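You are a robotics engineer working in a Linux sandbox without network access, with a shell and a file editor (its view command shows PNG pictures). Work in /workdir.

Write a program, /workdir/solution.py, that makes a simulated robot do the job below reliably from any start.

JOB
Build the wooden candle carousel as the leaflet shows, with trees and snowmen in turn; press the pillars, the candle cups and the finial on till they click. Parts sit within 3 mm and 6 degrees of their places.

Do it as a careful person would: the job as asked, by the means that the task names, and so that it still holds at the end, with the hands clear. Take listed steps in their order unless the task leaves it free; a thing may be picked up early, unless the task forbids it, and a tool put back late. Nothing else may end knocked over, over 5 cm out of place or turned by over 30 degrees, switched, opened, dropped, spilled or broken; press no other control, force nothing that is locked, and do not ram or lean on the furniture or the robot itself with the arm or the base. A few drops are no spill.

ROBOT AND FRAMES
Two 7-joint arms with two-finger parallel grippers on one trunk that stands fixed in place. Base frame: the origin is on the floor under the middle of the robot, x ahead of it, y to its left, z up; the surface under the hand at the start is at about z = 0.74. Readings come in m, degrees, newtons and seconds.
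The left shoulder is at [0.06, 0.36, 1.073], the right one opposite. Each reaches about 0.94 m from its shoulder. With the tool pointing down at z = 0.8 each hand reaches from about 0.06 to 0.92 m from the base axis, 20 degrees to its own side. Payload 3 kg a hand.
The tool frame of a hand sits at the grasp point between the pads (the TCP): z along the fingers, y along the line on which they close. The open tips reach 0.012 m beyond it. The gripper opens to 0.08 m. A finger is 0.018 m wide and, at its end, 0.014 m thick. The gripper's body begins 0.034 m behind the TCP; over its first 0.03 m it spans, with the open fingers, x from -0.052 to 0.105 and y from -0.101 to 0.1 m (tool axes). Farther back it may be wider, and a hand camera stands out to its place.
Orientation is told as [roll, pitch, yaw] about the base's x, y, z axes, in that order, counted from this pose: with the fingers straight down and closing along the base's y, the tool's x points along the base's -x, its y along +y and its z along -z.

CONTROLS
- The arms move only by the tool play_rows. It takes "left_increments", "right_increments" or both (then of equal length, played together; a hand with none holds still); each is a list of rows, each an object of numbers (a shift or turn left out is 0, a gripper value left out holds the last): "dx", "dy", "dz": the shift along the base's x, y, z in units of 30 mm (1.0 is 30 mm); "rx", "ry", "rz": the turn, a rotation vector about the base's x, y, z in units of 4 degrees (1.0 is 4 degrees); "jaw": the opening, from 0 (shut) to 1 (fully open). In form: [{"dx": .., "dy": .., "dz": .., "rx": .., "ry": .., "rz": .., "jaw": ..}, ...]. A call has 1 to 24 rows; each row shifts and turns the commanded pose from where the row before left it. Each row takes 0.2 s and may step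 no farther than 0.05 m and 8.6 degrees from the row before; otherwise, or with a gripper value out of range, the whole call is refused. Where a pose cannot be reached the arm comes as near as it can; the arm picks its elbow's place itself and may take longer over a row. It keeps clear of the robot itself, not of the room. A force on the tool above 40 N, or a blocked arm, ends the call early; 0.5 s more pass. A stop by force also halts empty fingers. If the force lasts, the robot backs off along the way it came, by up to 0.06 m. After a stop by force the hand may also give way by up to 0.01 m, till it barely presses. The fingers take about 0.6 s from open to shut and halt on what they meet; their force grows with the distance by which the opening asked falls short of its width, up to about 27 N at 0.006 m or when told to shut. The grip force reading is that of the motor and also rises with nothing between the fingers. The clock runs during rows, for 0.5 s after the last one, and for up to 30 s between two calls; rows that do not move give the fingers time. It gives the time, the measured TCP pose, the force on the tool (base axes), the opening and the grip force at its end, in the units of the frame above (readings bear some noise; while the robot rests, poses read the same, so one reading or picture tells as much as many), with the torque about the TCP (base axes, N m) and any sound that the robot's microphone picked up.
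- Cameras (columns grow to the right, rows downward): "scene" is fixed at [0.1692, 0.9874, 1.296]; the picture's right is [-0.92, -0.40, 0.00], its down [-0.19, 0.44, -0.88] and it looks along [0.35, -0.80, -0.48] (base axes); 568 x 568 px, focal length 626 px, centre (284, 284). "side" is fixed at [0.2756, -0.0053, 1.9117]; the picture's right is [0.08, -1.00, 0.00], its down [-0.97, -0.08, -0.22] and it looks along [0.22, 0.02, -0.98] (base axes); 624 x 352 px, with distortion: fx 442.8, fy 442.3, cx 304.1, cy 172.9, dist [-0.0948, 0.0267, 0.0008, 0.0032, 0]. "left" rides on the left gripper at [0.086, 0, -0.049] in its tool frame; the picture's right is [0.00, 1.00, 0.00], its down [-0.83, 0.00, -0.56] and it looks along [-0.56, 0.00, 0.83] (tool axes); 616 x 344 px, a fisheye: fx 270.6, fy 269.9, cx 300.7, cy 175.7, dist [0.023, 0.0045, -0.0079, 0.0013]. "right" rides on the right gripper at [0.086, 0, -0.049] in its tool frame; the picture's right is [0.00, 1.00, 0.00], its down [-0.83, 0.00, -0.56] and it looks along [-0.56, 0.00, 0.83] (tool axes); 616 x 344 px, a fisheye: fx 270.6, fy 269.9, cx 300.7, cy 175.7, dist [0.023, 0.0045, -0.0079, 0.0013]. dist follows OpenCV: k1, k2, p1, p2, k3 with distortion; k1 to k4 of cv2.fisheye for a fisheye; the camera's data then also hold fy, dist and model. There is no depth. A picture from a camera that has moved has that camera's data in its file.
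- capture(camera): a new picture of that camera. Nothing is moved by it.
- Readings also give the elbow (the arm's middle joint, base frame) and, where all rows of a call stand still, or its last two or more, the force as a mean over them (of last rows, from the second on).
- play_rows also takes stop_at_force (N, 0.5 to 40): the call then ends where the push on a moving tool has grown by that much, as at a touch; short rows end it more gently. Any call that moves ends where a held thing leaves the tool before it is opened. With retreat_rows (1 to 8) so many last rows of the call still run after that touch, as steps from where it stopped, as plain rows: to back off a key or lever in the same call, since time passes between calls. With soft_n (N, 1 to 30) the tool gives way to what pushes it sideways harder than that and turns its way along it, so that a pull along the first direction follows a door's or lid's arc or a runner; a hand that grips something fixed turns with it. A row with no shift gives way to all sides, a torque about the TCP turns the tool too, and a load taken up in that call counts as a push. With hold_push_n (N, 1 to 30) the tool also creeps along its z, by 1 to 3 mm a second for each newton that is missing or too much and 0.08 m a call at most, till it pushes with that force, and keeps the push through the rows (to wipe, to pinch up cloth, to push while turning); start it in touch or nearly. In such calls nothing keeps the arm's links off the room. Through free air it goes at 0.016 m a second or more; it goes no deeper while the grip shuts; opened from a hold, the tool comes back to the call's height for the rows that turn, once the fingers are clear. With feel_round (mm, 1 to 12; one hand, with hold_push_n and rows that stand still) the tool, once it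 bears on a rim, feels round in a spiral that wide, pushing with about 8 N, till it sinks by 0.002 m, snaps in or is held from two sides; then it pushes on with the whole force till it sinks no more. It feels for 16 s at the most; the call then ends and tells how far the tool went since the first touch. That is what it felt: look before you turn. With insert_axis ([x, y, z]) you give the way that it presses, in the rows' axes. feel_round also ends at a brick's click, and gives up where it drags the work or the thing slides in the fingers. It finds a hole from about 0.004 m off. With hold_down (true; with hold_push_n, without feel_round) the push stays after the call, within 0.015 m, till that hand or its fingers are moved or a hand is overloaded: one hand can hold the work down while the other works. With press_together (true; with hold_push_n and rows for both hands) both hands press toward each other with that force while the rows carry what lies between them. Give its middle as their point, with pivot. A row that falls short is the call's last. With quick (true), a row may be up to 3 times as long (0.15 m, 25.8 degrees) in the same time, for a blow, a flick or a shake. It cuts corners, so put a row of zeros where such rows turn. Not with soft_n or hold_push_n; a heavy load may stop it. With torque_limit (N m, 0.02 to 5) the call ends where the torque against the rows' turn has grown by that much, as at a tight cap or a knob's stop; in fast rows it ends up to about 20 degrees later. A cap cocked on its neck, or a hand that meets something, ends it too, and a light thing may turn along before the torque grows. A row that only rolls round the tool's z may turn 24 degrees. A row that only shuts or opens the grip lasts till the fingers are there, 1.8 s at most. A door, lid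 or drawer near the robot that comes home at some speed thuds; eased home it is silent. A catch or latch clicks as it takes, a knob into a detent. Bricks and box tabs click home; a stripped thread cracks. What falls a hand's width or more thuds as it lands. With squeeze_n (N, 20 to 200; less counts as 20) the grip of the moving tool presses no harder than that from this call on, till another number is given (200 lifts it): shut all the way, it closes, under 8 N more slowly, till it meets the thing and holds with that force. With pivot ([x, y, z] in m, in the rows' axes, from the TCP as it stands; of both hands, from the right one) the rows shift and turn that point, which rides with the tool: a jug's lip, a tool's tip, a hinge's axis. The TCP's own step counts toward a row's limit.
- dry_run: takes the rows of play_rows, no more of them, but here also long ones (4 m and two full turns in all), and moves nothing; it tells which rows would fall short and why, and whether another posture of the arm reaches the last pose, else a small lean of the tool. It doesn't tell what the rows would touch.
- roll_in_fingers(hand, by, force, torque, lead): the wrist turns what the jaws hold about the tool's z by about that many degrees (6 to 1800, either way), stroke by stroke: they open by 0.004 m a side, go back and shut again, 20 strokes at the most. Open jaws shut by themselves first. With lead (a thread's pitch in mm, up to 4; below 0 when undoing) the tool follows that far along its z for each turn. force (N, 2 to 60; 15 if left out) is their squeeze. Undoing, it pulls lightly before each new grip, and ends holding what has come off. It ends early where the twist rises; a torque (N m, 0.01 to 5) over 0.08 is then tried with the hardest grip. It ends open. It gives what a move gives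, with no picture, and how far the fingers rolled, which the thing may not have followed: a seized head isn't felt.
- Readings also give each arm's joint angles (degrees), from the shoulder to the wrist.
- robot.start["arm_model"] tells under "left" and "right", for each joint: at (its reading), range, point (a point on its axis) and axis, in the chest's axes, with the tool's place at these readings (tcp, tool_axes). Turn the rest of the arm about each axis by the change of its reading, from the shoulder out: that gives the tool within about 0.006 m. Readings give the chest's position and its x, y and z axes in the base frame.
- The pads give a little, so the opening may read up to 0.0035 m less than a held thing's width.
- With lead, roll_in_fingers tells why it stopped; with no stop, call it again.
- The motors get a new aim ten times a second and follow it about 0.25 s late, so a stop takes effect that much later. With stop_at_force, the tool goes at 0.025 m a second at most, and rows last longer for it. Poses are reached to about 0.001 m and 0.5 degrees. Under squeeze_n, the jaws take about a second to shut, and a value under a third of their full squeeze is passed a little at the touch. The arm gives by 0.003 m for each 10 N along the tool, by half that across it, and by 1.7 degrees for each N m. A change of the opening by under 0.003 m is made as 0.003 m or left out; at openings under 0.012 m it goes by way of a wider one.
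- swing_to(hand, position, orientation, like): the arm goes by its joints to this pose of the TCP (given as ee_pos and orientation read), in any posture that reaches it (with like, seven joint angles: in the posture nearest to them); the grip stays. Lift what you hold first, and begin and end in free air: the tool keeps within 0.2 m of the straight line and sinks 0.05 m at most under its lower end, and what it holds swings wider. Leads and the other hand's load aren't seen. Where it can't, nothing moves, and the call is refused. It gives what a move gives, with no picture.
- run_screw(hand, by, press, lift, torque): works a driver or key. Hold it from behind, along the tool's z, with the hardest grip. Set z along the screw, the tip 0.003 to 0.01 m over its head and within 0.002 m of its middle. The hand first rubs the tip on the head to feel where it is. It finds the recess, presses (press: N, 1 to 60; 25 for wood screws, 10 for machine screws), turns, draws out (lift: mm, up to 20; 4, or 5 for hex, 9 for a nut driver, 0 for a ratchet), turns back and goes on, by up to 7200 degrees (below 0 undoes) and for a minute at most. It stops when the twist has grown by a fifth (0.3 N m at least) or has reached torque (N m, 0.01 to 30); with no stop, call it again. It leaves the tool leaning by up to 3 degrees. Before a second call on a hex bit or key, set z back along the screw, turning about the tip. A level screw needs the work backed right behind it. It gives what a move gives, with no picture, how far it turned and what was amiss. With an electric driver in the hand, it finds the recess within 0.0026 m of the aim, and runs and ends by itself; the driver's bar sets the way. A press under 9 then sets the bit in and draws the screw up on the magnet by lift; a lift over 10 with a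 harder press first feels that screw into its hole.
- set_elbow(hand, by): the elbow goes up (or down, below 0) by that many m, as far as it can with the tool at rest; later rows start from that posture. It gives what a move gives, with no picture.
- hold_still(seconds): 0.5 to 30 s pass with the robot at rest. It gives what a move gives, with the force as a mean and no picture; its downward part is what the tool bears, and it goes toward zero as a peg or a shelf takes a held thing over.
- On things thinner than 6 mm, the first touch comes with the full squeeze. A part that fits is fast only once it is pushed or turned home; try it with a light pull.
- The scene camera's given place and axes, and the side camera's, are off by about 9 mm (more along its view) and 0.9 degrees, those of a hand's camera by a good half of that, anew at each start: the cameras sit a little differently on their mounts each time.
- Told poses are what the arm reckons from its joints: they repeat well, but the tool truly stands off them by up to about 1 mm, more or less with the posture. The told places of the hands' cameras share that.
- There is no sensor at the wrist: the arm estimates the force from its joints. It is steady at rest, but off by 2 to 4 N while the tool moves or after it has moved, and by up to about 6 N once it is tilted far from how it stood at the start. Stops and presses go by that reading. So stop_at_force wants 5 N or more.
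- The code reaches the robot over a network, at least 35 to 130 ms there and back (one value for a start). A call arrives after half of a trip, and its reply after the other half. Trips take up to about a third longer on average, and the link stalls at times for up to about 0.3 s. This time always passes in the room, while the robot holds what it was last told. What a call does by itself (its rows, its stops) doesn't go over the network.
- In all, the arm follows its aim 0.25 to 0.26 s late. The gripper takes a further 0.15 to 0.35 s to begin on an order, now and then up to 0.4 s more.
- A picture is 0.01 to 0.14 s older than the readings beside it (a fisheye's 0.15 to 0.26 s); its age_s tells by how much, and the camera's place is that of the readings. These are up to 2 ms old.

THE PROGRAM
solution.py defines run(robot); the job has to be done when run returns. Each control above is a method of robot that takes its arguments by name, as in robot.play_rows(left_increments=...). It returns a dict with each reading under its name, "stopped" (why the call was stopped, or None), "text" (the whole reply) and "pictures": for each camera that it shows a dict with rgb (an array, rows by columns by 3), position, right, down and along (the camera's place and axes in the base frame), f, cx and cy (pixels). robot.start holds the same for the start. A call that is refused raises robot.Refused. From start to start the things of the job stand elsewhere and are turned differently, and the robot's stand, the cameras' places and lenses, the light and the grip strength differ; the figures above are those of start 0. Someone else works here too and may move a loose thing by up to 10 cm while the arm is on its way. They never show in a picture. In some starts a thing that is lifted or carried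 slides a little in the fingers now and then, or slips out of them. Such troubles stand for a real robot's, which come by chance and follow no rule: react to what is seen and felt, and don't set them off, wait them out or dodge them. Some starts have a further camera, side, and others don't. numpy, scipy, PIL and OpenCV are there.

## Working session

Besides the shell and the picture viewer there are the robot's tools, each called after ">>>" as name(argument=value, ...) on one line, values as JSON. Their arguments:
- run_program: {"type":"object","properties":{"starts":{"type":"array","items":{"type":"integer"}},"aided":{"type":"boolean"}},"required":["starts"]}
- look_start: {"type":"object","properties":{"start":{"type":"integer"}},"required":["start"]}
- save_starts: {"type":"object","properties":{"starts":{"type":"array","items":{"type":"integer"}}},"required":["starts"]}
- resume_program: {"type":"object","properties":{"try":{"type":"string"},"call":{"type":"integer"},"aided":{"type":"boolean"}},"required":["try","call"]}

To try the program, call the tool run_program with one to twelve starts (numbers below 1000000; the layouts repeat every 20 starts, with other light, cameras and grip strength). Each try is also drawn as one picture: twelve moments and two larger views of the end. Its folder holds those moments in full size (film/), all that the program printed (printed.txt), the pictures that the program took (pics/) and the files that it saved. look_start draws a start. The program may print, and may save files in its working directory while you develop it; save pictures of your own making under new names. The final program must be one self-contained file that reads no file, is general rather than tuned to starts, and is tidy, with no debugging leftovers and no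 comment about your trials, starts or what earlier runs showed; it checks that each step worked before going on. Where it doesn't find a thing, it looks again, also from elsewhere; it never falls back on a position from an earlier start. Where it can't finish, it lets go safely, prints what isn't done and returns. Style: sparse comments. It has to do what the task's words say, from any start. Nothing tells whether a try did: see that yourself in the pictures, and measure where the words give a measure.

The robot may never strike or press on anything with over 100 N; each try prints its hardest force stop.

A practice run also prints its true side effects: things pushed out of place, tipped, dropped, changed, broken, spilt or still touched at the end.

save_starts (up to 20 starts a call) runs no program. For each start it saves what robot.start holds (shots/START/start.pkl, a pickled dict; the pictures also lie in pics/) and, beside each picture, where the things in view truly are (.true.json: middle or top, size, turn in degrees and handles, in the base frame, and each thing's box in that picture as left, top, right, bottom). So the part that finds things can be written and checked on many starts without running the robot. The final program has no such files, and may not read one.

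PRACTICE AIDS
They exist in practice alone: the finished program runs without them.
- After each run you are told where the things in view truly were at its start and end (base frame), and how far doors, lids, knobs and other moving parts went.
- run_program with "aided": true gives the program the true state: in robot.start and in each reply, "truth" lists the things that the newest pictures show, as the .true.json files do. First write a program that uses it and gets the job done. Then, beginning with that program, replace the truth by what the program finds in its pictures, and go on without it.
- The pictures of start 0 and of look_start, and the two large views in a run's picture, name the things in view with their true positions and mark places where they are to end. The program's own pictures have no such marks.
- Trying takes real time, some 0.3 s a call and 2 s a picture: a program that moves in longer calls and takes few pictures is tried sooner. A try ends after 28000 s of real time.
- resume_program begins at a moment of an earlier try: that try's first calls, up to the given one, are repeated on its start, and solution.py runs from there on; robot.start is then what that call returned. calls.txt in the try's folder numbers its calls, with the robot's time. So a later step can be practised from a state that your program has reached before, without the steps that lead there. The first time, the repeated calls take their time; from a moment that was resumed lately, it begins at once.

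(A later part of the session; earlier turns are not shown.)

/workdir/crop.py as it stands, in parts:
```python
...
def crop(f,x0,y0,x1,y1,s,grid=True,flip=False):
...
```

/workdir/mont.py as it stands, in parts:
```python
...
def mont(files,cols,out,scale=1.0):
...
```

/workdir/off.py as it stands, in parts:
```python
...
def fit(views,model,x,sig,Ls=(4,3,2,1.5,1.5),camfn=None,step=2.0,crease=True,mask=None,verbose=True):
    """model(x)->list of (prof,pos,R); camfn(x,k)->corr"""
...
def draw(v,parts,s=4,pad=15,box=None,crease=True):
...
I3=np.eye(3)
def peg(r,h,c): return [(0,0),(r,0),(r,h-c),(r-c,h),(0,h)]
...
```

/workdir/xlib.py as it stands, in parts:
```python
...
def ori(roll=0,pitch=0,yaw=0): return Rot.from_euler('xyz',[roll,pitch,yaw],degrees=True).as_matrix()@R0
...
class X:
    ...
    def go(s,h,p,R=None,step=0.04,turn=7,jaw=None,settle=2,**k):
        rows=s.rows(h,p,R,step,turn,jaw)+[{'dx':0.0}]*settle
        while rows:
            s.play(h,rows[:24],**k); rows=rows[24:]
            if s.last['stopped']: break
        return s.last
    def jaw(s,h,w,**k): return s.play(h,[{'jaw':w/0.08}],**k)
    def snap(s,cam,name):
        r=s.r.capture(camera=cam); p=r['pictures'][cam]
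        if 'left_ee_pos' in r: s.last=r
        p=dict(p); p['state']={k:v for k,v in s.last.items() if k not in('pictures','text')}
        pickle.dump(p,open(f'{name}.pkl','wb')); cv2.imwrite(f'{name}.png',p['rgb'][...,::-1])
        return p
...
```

View /workdir/v/a.jpg

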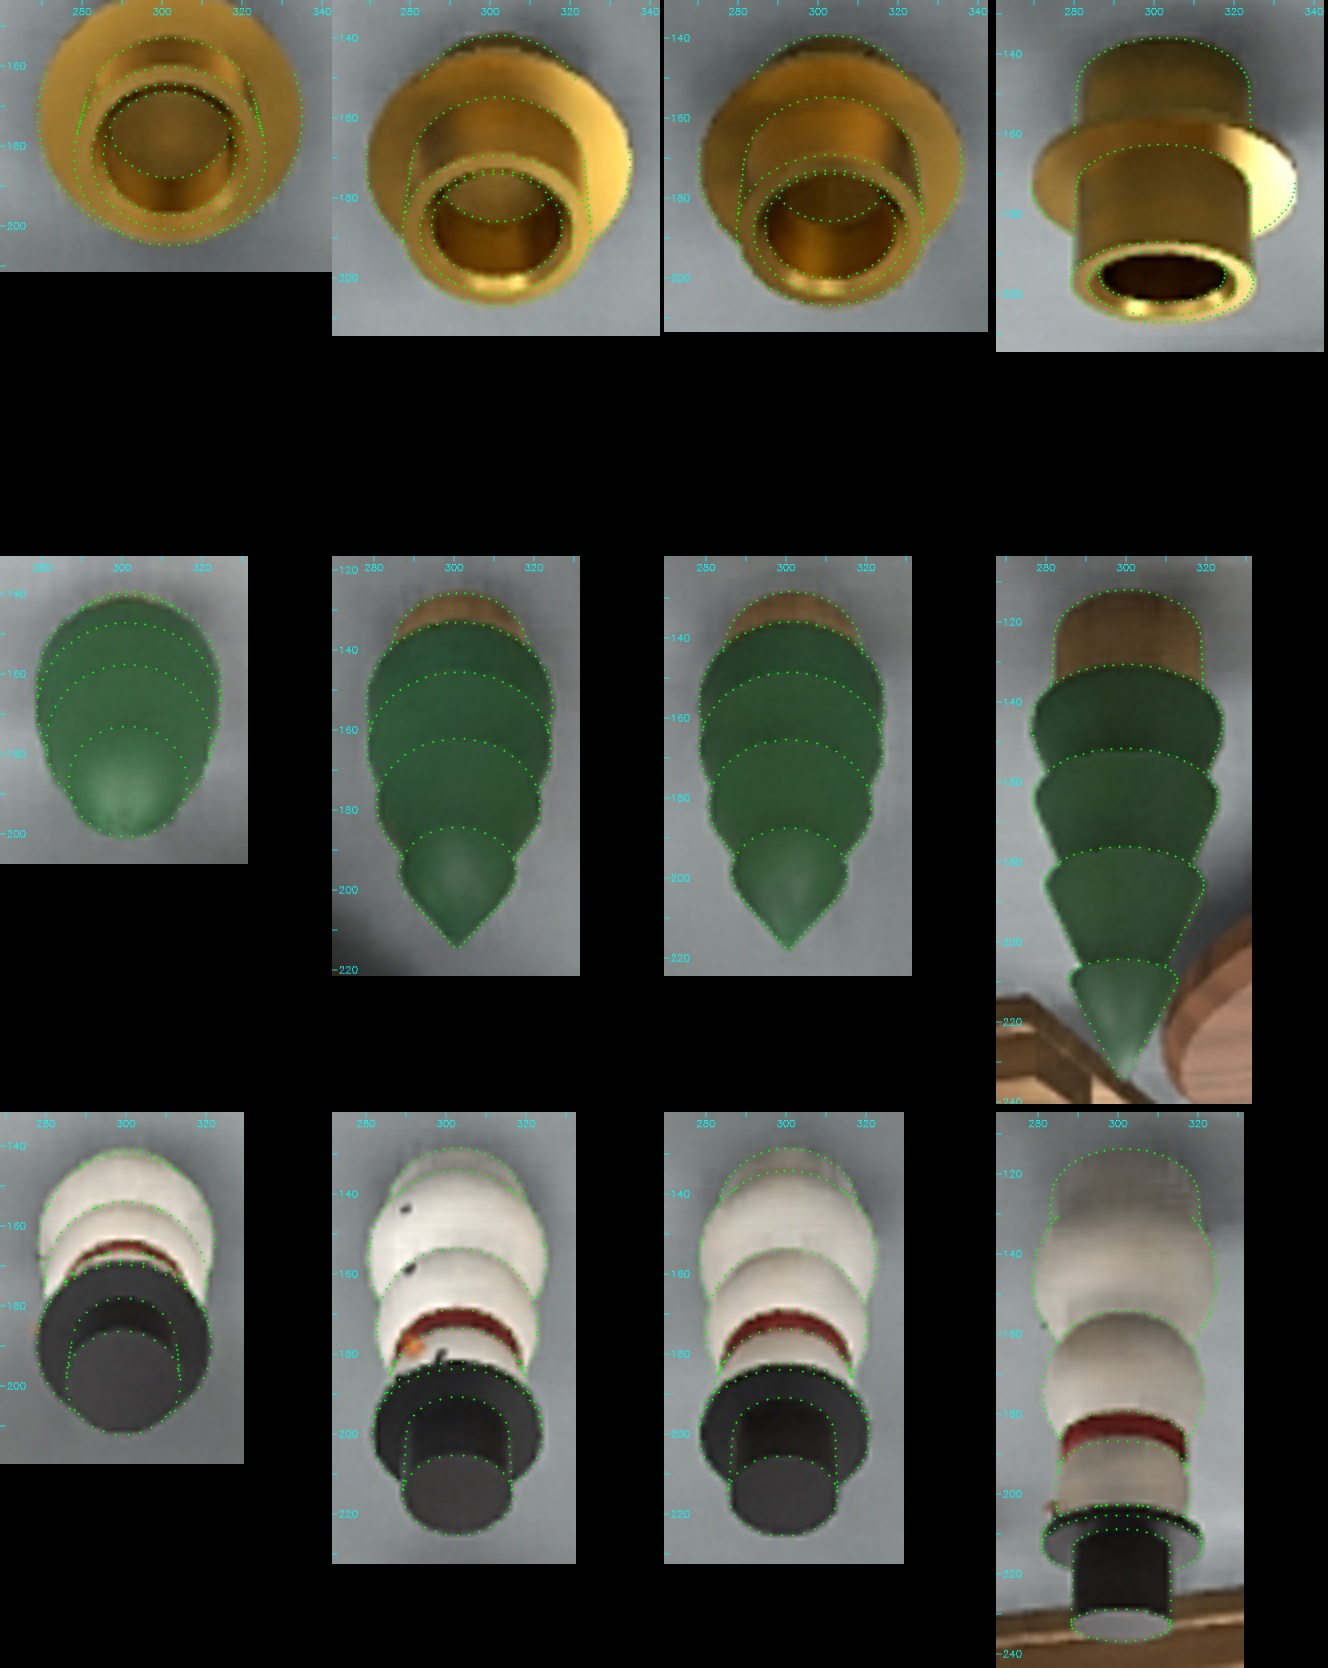

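View /workdir/v/b.jpg

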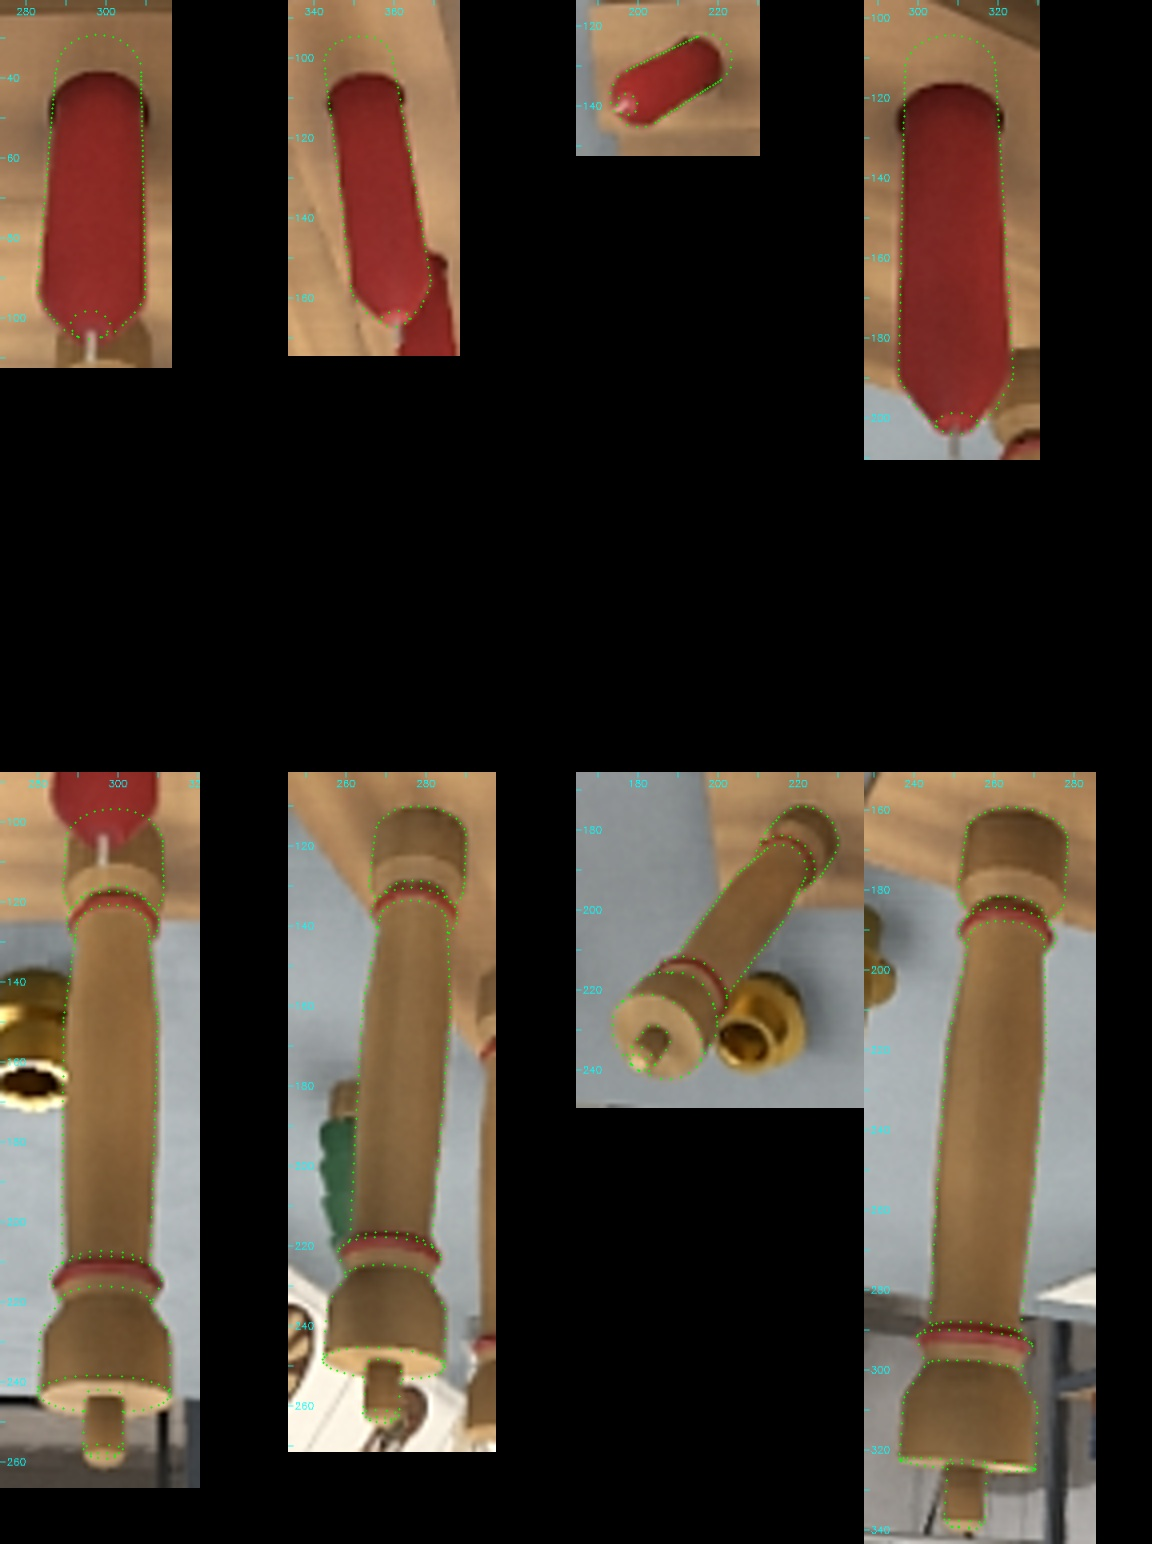

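```bash
cd /workdir; cat > m4.py <<'E'
from m3 import *
np.set_printoptions(precision=2,suppress=True,linewidth=200)
def tt(x):
    p=x[4:]; c=x[:3]
    out=[(np.array([(0,0),(47,0),(47,p[0]-p[11]),(47-p[11],p[0]),(p[1],p[0]),(p[1],p[2]),(p[3],p[4]),(p[3],p[5]),(p[6],p[5]),(p[6],p[7]-1),(p[6]-1,p[7]),(0,p[7])])/1000,c,I3)]
    for k in range(4):
        a=x[3]+k*np.pi/2; out.append((np.array(peg(p[8],p[9],1))/1000,c+np.array([np.cos(a)*p[10],np.sin(a)*p[10],p[0]])/1000,I3))
    return out
vs=[l('tt_%d'%i) for i in range(4)]
best=None
x=np.r_[0.711,0.374,0.74,np.radians(100),7,8.5,20,4.6,24,150,2.2,191,2.75,9,33,1]
sig=np.r_[.002,.002,.001,.05,np.ones(12)*1.0]
x=fit(vs,tt,x,sig,Ls=(5,4,3,2,2,1.5,1.5));print(x[:3]*1000,np.degrees(x[3]),x[4:])
a=[draw(v,tt(x),3,8) for v in vs]; mont(a,4,'v/a.jpg')
def fr(x):
    p=x[4:]; c=x[:3]
    out=[(np.array([(0,0),(p[0],0),(p[0],p[1]),(p[2],p[3]),(p[4],p[3]),(p[5],p[3]-1.5),(p[5],1),(0,1)])/1000,c,I3)]
    for k in range(4):
        a=x[3]+k*np.pi/2; out.append((np.array([(0,0),(p[6],0),(p[6],p[7]),(p[8],p[7]),(p[9],p[7]-1.2),(p[9],1),(0,1)])/1000,c+np.array([np.cos(a)*p[10],np.sin(a)*p[10],0])/1000,I3))
    return out
vs=[l('frame_%d'%i) for i in range(3)]
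x=np.r_[0.706,0.555,0.74,np.radians(-27+45),16,18,13,22,7.5,6,10,9,5,3.6,66]
sig=np.r_[.002,.002,.001,.05,np.ones(11)*1.0]
x=fit(vs,fr,x,sig,Ls=(5,4,3,2,2,1.5,1.5));print(x[:3]*1000,np.degrees(x[3]),x[4:]); xf=x
a=[draw(v,fr(x),3,8) for v in vs]
def fan(x):
    p=x[3:]
    return [(np.array([(0,0),(p[0],0),(p[0],p[1]),(p[2],p[3]),(p[2],p[4]),(p[5],p[6]),(p[7],p[6]),(p[8],p[6]-1),(p[8],1),(0,1)])/1000,x[:3],I3)]
vs2=[l('fan_%d'%i) for i in range(3)]
x=np.r_[0.47,0.464,0.74,16,17,11,20,32,9.5,34,3.8,2.5]
sig=np.r_[.002,.002,.001,np.ones(9)*1.0]
x=fit(vs2,fan,x,sig,Ls=(4,3,2,2,1.5,1.5));print(x[:3]*1000,x[3:])
a+=[draw(v,fan(x),5,25) for v in vs2]
mont(a,3,'v/b.jpg',0.9)
mont([crop(R+f'finial{i}.png',250,120,360,230,5) for i in range(3)],3,'v/c.jpg')
E
python3 m4.py
```

```text
n 2770 mad 0.198
[711.39 374.61 742.48] 100.28555365292759 [  6.8    8.75  20.4    4.92  25.77 145.68   2.34 188.15   2.81   7.69  31.98   0.1 ]
n 2170 mad 0.22
[705.26 555.12 741.27] 18.44686335400276 [17.   19.82 14.98 21.76  5.78  6.71 10.95  6.81  3.73  3.86 66.04]
n 688 mad 0.257
[469.36 464.4  741.26] [17.   17.9  11.96 20.94 31.78 11.86 32.98  2.64  2.29]
```

View /workdir/v/a.jpg

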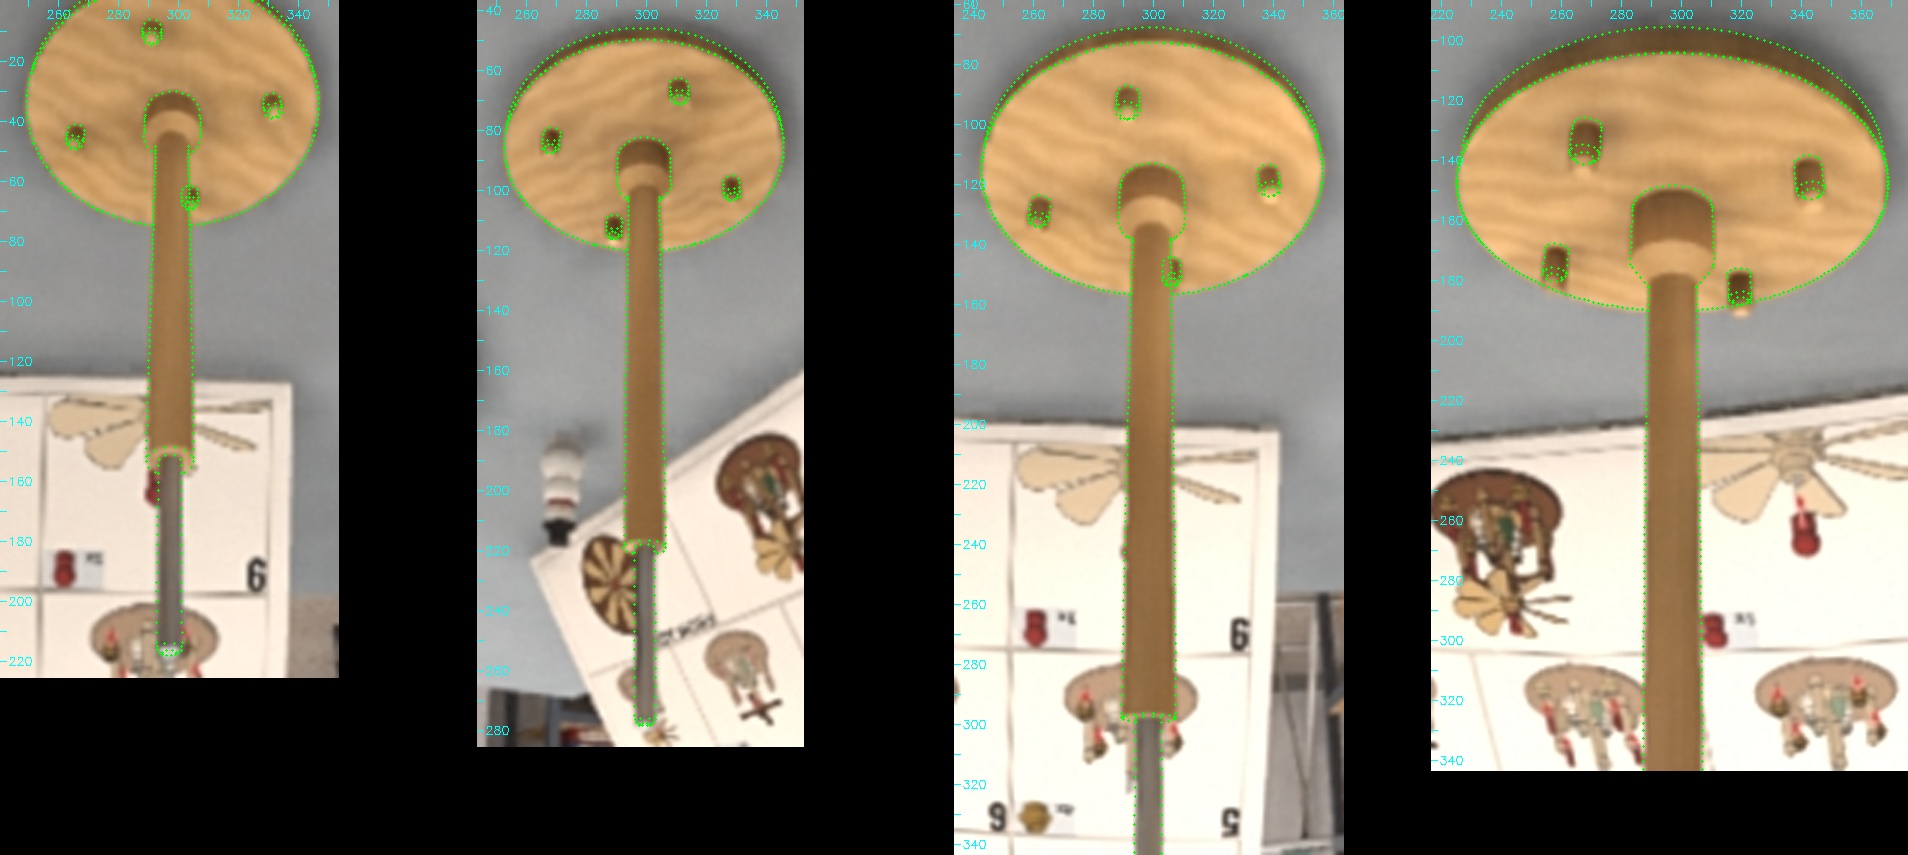

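View /workdir/v/b.jpg

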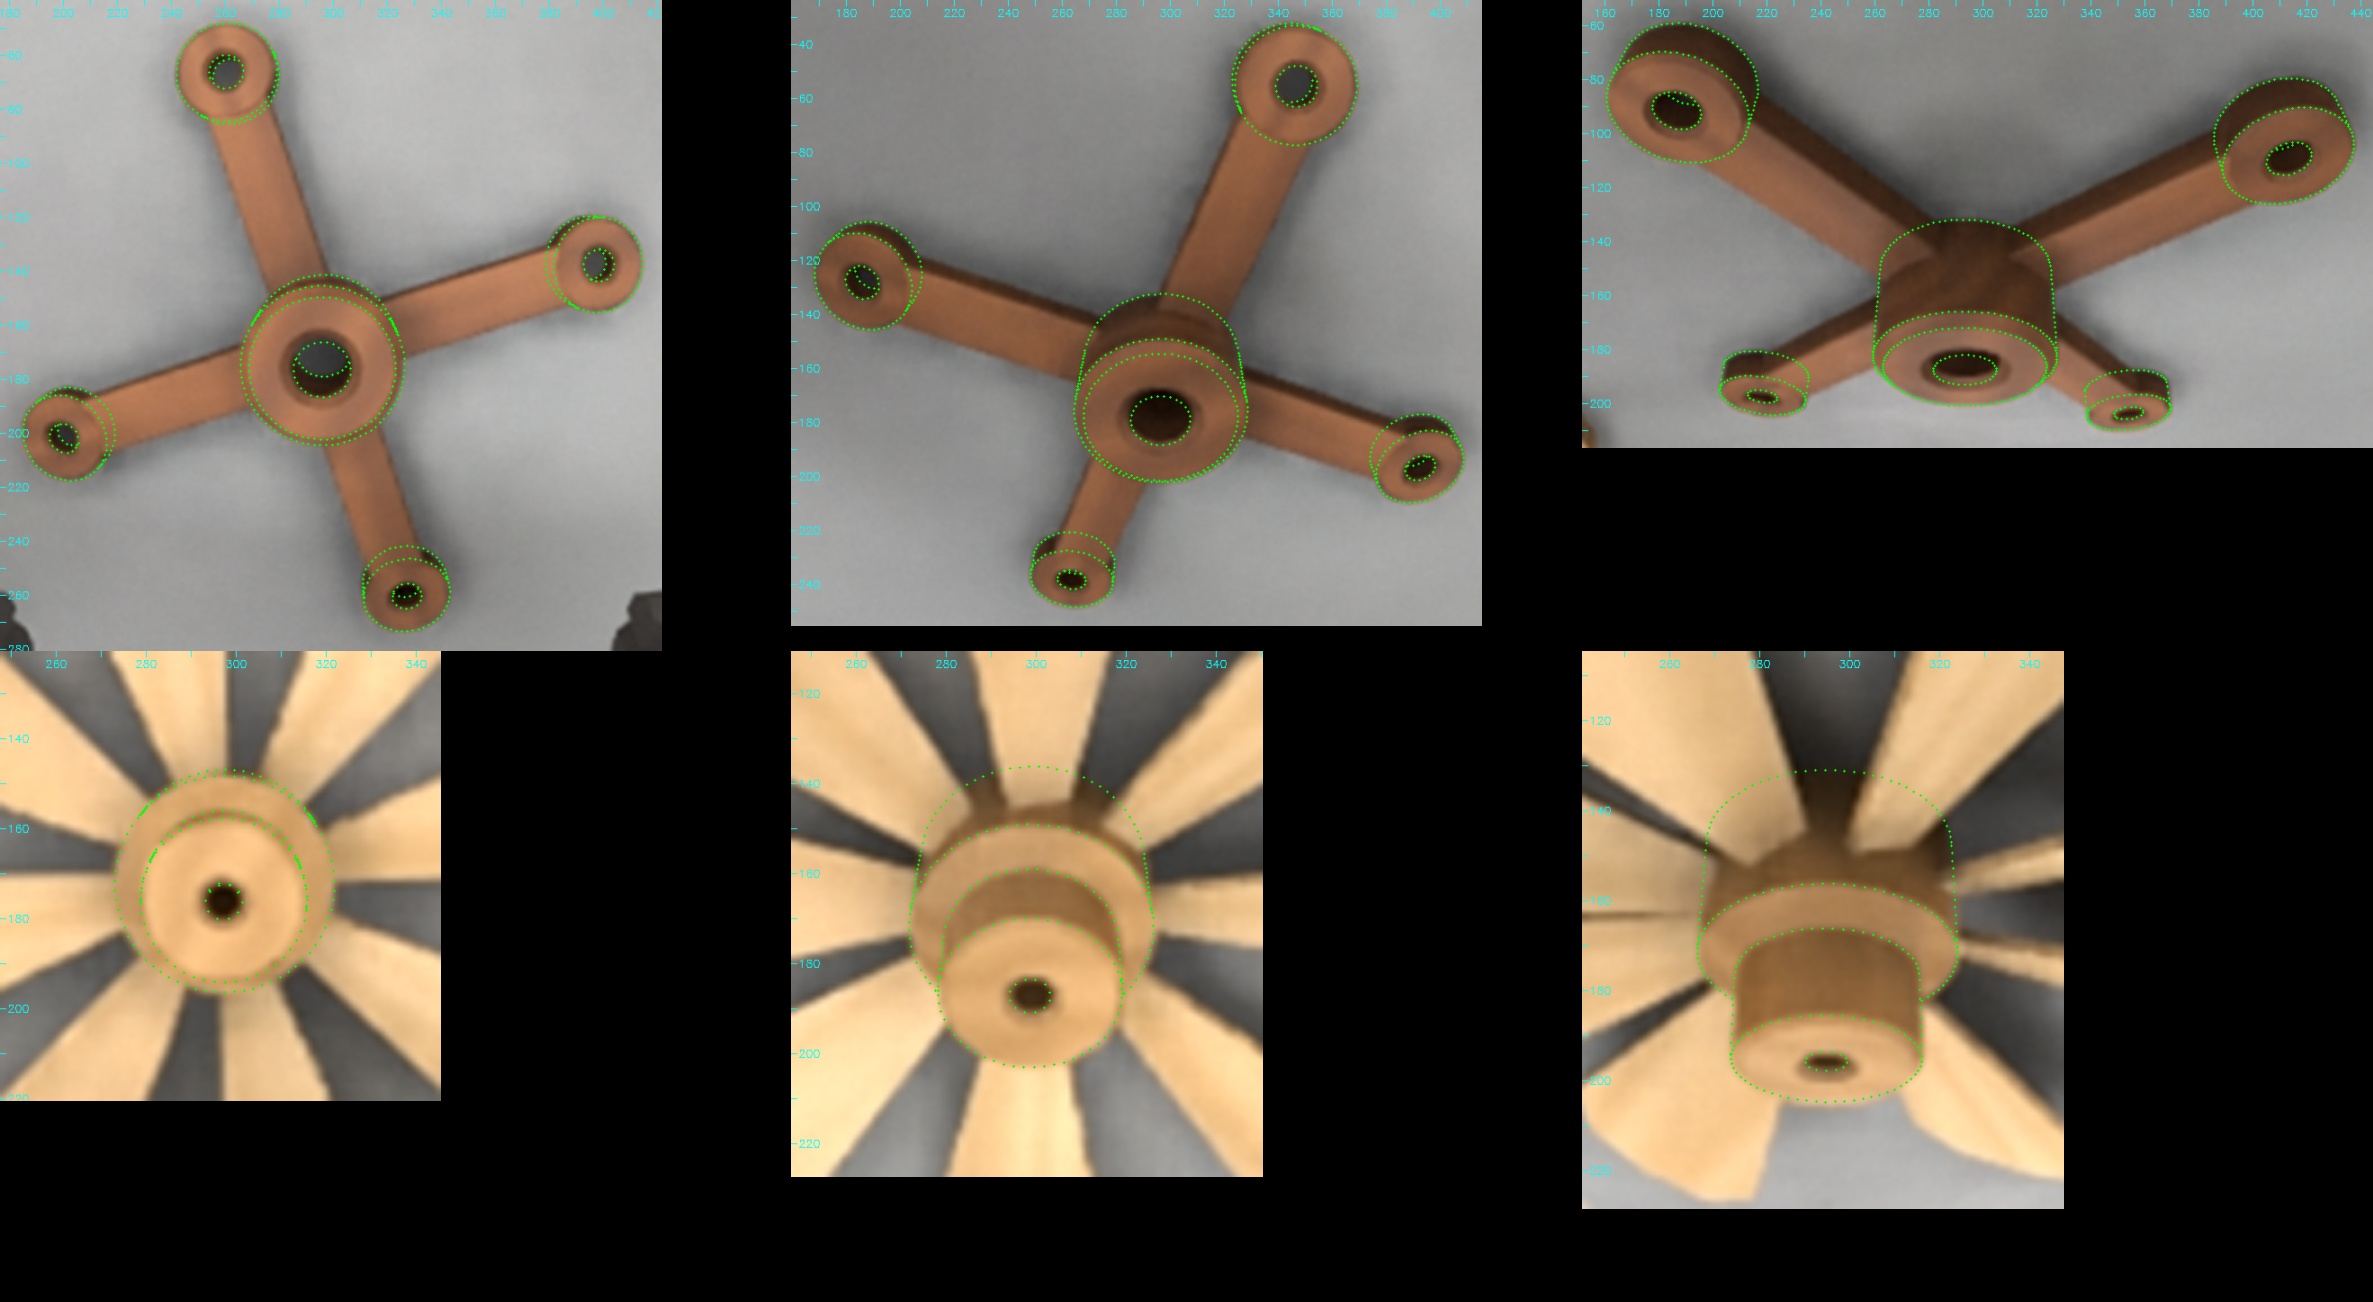

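View /workdir/v/c.jpg

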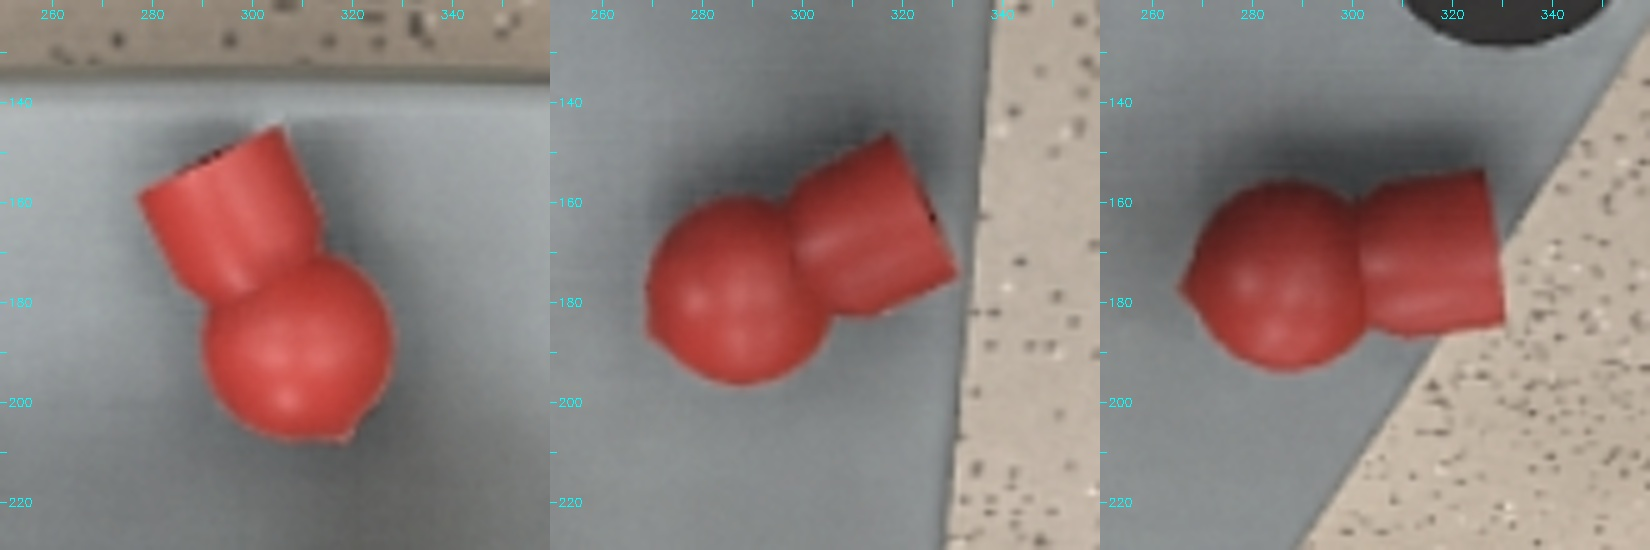

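```bash
cd /workdir; cat >> xlib.py <<'E'
class Y(X):
    """tracks the commanded pose"""
    def __init__(s,robot):
        super().__init__(robot)
        s.cp={h:np.array(robot.start[h+'_ee_pos']) for h in('left','right')}
        s.cr={h:ori(*robot.start[h+'_orientation']) for h in('left','right')}
    def mpos(s,h): return np.array(s.last[h+'_ee_pos'])
    def pos(s,h): return s.cp[h].copy()
    def rot(s,h): return s.cr[h]
    def play(s,h,rows,**k):
        super().play(h,rows,**k)
        for r in rows:
            s.cp[h]=s.cp[h]+0.03*np.array([r.get(a,0) for a in('dx','dy','dz')])
            s.cr[h]=Rot.from_rotvec([4*r.get(a,0) for a in('rx','ry','rz')],degrees=True).as_matrix()@s.cr[h]
        if s.last['stopped'] or 'hold_push_n' in k or any('out of reach' in a for a in s.last):
            s.cp[h]=s.mpos(h); s.cr[h]=ori(*s.last[h+'_orientation'])
        return s.last
    def up(s,h,z,**k): return s.go(h,np.r_[s.pos(h)[:2],z],**k)
    def touch(s,h,z,f=6,step=0.003):
        return s.go(h,np.r_[s.pos(h)[:2],z],step=step,settle=0,stop_at_force=f)
    def pick(s,h,p,R,op=0.04,zs=0.95):
        s.up(h,max(zs,s.pos(h)[2]),settle=0); s.go(h,[p[0],p[1],zs],R,jaw=op/0.08,settle=0); s.go(h,p,R); s.jaw(h,0)
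E
cat xlib.py > solution.py; cat >> solution.py <<'E'
def run(robot):
    x=Y(robot); h='left'
    x.go('right',[0.45,-0.35,1.1])
    B=np.array([0.6049,0.1725])
    x.pick(h,[0.7114,0.3746,0.7412+0.168],ori(0,0,0),zs=1.05); x.snap(h,'tt_grip')
    x.up(h,0.7412+0.168+0.055); x.snap(h,'tt_lift')
    x.go(h,np.r_[B,x.pos(h)[2]]); x.snap(h,'tt_over')
    zs=0.766+0.168
    for d in (0.004,0.003,0.002,0.0015,0.001,0.0):
        print('offset',d)
        x.go(h,np.r_[B+[0,d],zs+0.022]); x.touch(h,zs-0.002); print(x.last['stopped'], 'above seat',x.mpos(h)[2]-zs)
        if d>0: x.up(h,zs+0.025)
    print(x.last['text'])
    x.jaw(h,0.04); x.up(h,1.0); x.snap(h,'tt_on')
    x.up(h,0.945); x.jaw(h,0); x.go(h,x.pos(h),ori(0,0,-10.3+20),turn=4); x.jaw(h,0.04); x.up(h,1.0); x.go(h,x.pos(h),ori());x.snap(h,'tt_on2')
    robot.hold_still(seconds=5); x.snap(h,'tt_on3')
    x.go(h,[0.5,0.55,1.05])
    h='right'; B=np.array([0.60566,0.17208])
    a=np.radians(20); f=np.array([np.cos(a),np.sin(a)])
    R=ori(0,-35,20)
    x.go(h,[0.45,-0.1,1.0],R)
    x.pick(h,[0.4214,0.0154,0.7409+0.038],ori(0,-35,20),zs=0.9); x.snap(h,'sn_grip')
    x.up(h,0.88); x.snap(h,'sn_lift')
    zs=0.773+0.038
    x.go(h,np.r_[B-f*0.032,0.88]); x.snap(h,'sn_over')
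    for d in (0.003,0.002,0.0015,0.001,0.0):
        print('offset',d)
        x.go(h,np.r_[B-f*(0.032+d),zs+0.014]); x.snap(h,f'sn_near{d}') if d in(0.003,0) else 0; x.touch(h,zs-0.002); print(x.last['stopped'], 'above seat',x.mpos(h)[2]-zs)
        if d>0: x.up(h,zs+0.016)
    x.snap(h,'sn_on'); x.jaw(h,0.034); x.go(h,x.pos(h)+np.r_[-f*0.04,0.04]); x.snap(h,'sn_on2')
    x.up(h,1.0)
    x.go(h,[0.6,-0.1,1.0],ori())
    x.pick(h,[0.6587,-0.1722,0.748+0.108],ori(0,-8,0),zs=0.95); x.snap(h,'pi_grip')
    x.up(h,0.94); x.snap(h,'pi_lift')
    a=np.radians(92.55-45); f=np.array([np.cos(a),np.sin(a)]); zs=0.762+0.108
    x.up(h,1.02); x.go(h,np.r_[B-f*0.066,1.02],ori(0,-8,47.5)); x.up(h,zs+0.02); x.snap(h,'pi_over')
    for d in (0.003,0.002,0.0015,0.001,0.0):
        print('offset',d)
        x.go(h,np.r_[B-f*(0.066+d),zs+0.014]); x.touch(h,zs-0.002); print(x.last['stopped'], 'above seat',x.mpos(h)[2]-zs)
        if d>0: x.up(h,zs+0.016)
    for F in (10,15,20,25,30):
        x.touch(h,x.pos(h)[2]-0.015,F,0.002); print(F,x.last['stopped'], 'above seat',x.mpos(h)[2]-zs)
    print(x.last['text'])
    x.snap(h,'pi_on'); x.jaw(h,0.034); x.up(h,1.0);x.snap(h,'pi_on2')
E
```

```text
(no output)
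```

>>> run_program(starts=[7])

```text
start 7: the program ran to its end; ended at 142 s after 106 calls; force stops 0; side effects: none; picture: runs/005_start7/film.png
truly, at the start (base frame, m): carousel base middle [0.605, 0.172, 0.761], turned 93.0 degrees; carousel turntable middle [0.711, 0.374, 0.835], turned 100.0 degrees; wooden snowman middle [0.776, 0.173, 0.77], turned -165.0 degrees; red candle middle [0.593, 0.007, 0.779], turned -89.0 degrees; wooden fir tree middle [0.729, -0.061, 0.771], turned 170.0 degrees; red candle middle [0.594, -0.053, 0.779], turned -89.0 degrees; wooden snowman middle [0.421, 0.015, 0.77], turned 5.0 degrees; red candle middle [0.594, -0.113, 0.779], turned -89.0 degrees; wooden fir tree middle [0.461, 0.101, 0.771], turned 11.0 degrees; red candle middle [0.595, -0.173, 0.779], turned -89.0 degrees; carousel top frame middle [0.706, 0.555, 0.751], turned -27.0 degrees; carousel fan middle [0.47, 0.464, 0.757], turned -167.0 degrees; carousel pillar middle [0.657, 0.008, 0.81], turned -89.0 degrees; candle cup middle [0.504, -0.066, 0.754], turned 52.0 degrees; carousel pillar middle [0.658, -0.052, 0.81], turned -89.0 degrees; candle cup middle [0.477, -0.161, 0.754], turned 82.0 degrees
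truly, at the end (base frame, m): carousel base middle [0.605, 0.172, 0.761], turned 93.0 degrees; carousel turntable middle [0.606, 0.172, 0.86], turned 109.0 degrees; wooden snowman middle [0.776, 0.173, 0.77], turned -165.0 degrees; red candle middle [0.593, 0.007, 0.779], turned -90.0 degrees; wooden fir tree middle [0.729, -0.061, 0.771], turned 170.0 degrees; red candle middle [0.594, -0.053, 0.779], turned -90.0 degrees; wooden snowman middle [0.575, 0.162, 0.804], turned 4.0 degrees; red candle middle [0.594, -0.113, 0.779], turned -90.0 degrees; wooden fir tree middle [0.461, 0.101, 0.771], turned 11.0 degrees; red candle middle [0.595, -0.173, 0.779], turned -90.0 degrees; carousel top frame middle [0.706, 0.555, 0.751], turned -27.0 degrees; carousel fan middle [0.47, 0.464, 0.757], turned -167.0 degrees; carousel pillar middle [0.657, 0.008, 0.81], turned -90.0 degrees; candle cup middle [0.504, -0.066, 0.754], turned 52.0 degrees; carousel pillar middle [0.658, -0.052, 0.81], turned -90.0 degrees; candle cup middle [0.477, -0.161, 0.754], turned 82.0 degrees
03] [0.1, -8.3, 47.3] F [-0.2, 0.0, 0.7] T [0.19, 0.12, -0.19] w 0.019 39.4 {'stopped': "stopped in row 8 (right hand): the force on the tool changed by as much as was asked; the commanded pose now lies on the row's line, as far along as the tool got", 'stopped in row 8 (right hand)': "the force on the tool changed by as much as was asked; the commanded pose now lies on the row's line, as far along as the tool got"} []
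20 stopped in row 8 (right hand): the force on the tool changed by as much as was asked; the commanded pose now lies on the row's line, as far along as the tool got above seat 0.00029999999999996696
play 8 {'stop_at_force': 25} t 135.7 [0.5613, 0.123, 0.8702] [0.0, -8.2, 47.3] F [-1.7, -1.5, 1.7] T [0.3, 0.13, -0.19] w 0.019 40.0 {'stopped': "stopped in row 8 (right hand): the force on the tool changed by as much as was asked; the commanded pose now lies on the row's line, as far along as the tool got", 'stopped in row 8 (right hand)': "the force on the tool changed by as much as was asked; the commanded pose now lies on the row's line, as far along as the tool got"} []
25 stopped in row 8 (right hand): the force on the tool changed by as much as was asked; the commanded pose now lies on the row's line, as far along as the tool got above seat 0.00019999999999997797
play 8 {'stop_at_force': 30} t 137.9 [0.5616, 0.1232, 0.8702] [0.0, -8.6, 47.3] F [-6.4, -5.2, 28.1] T [0.13, 0.22, -0.15] w 0.019 39.6 {} []
30 None above seat 0.00019999999999997797
time_s: 137.9
left_ee_pos: [0.4991, 0.5496, 1.0503]
left_orientation: [-0.1, 0.0, -0.2]
left_ft_force: [-1.2, -1.3, 0.9]
left_torque: [-0.1, -0.19, 0.2]
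left_width: 0.0403
left_grip_force: 0.0
left_joint angles: [-7.5, -10.6, -15.3, 133.5, -3.2, 56.9, -21.0]
left_elbow: [0.077, 0.3841, 1.3981]
right_ee_pos: [0.5616, 0.1232, 0.8702]
right_orientation: [0.0, -8.6, 47.3]
right_ft_force: [-6.4, -5.2, 28.1]
right_torque: [0.13, 0.22, -0.15]
right_width: 0.019
right_grip_force: 39.6
right_joint angles: [-102.3, -44.5, 141.0, 97.6, 39.8, 42.9, -26.9]
right_elbow: [0.168, -0.1097, 1.254]
right joints allow a turn about the tool's z of: [160.0, -190.0]
chest position: [-0.0009, -0.0002, 1.0731]
chest axes: [[1.0, 0.0, 0.0007], [0.0, 1.0, 0.0003], [-0.0007, -0.0003, 1.0]]
play 1 {} t 140.0 [0.562, 0.1233, 0.8699] [0.0, -8.7, 47.3] F [0.1, 0.4, -0.7] T [0.27, 0.04, -0.17] w 0.0341 0.1 {} []
play 6 {} t 141.8 [0.5608, 0.123, 0.9996] [0.2, -8.3, 47.3] F [-0.2, -0.2, -0.2] T [0.12, 0.07, -0.15] w 0.0341 0.1 {} []
```

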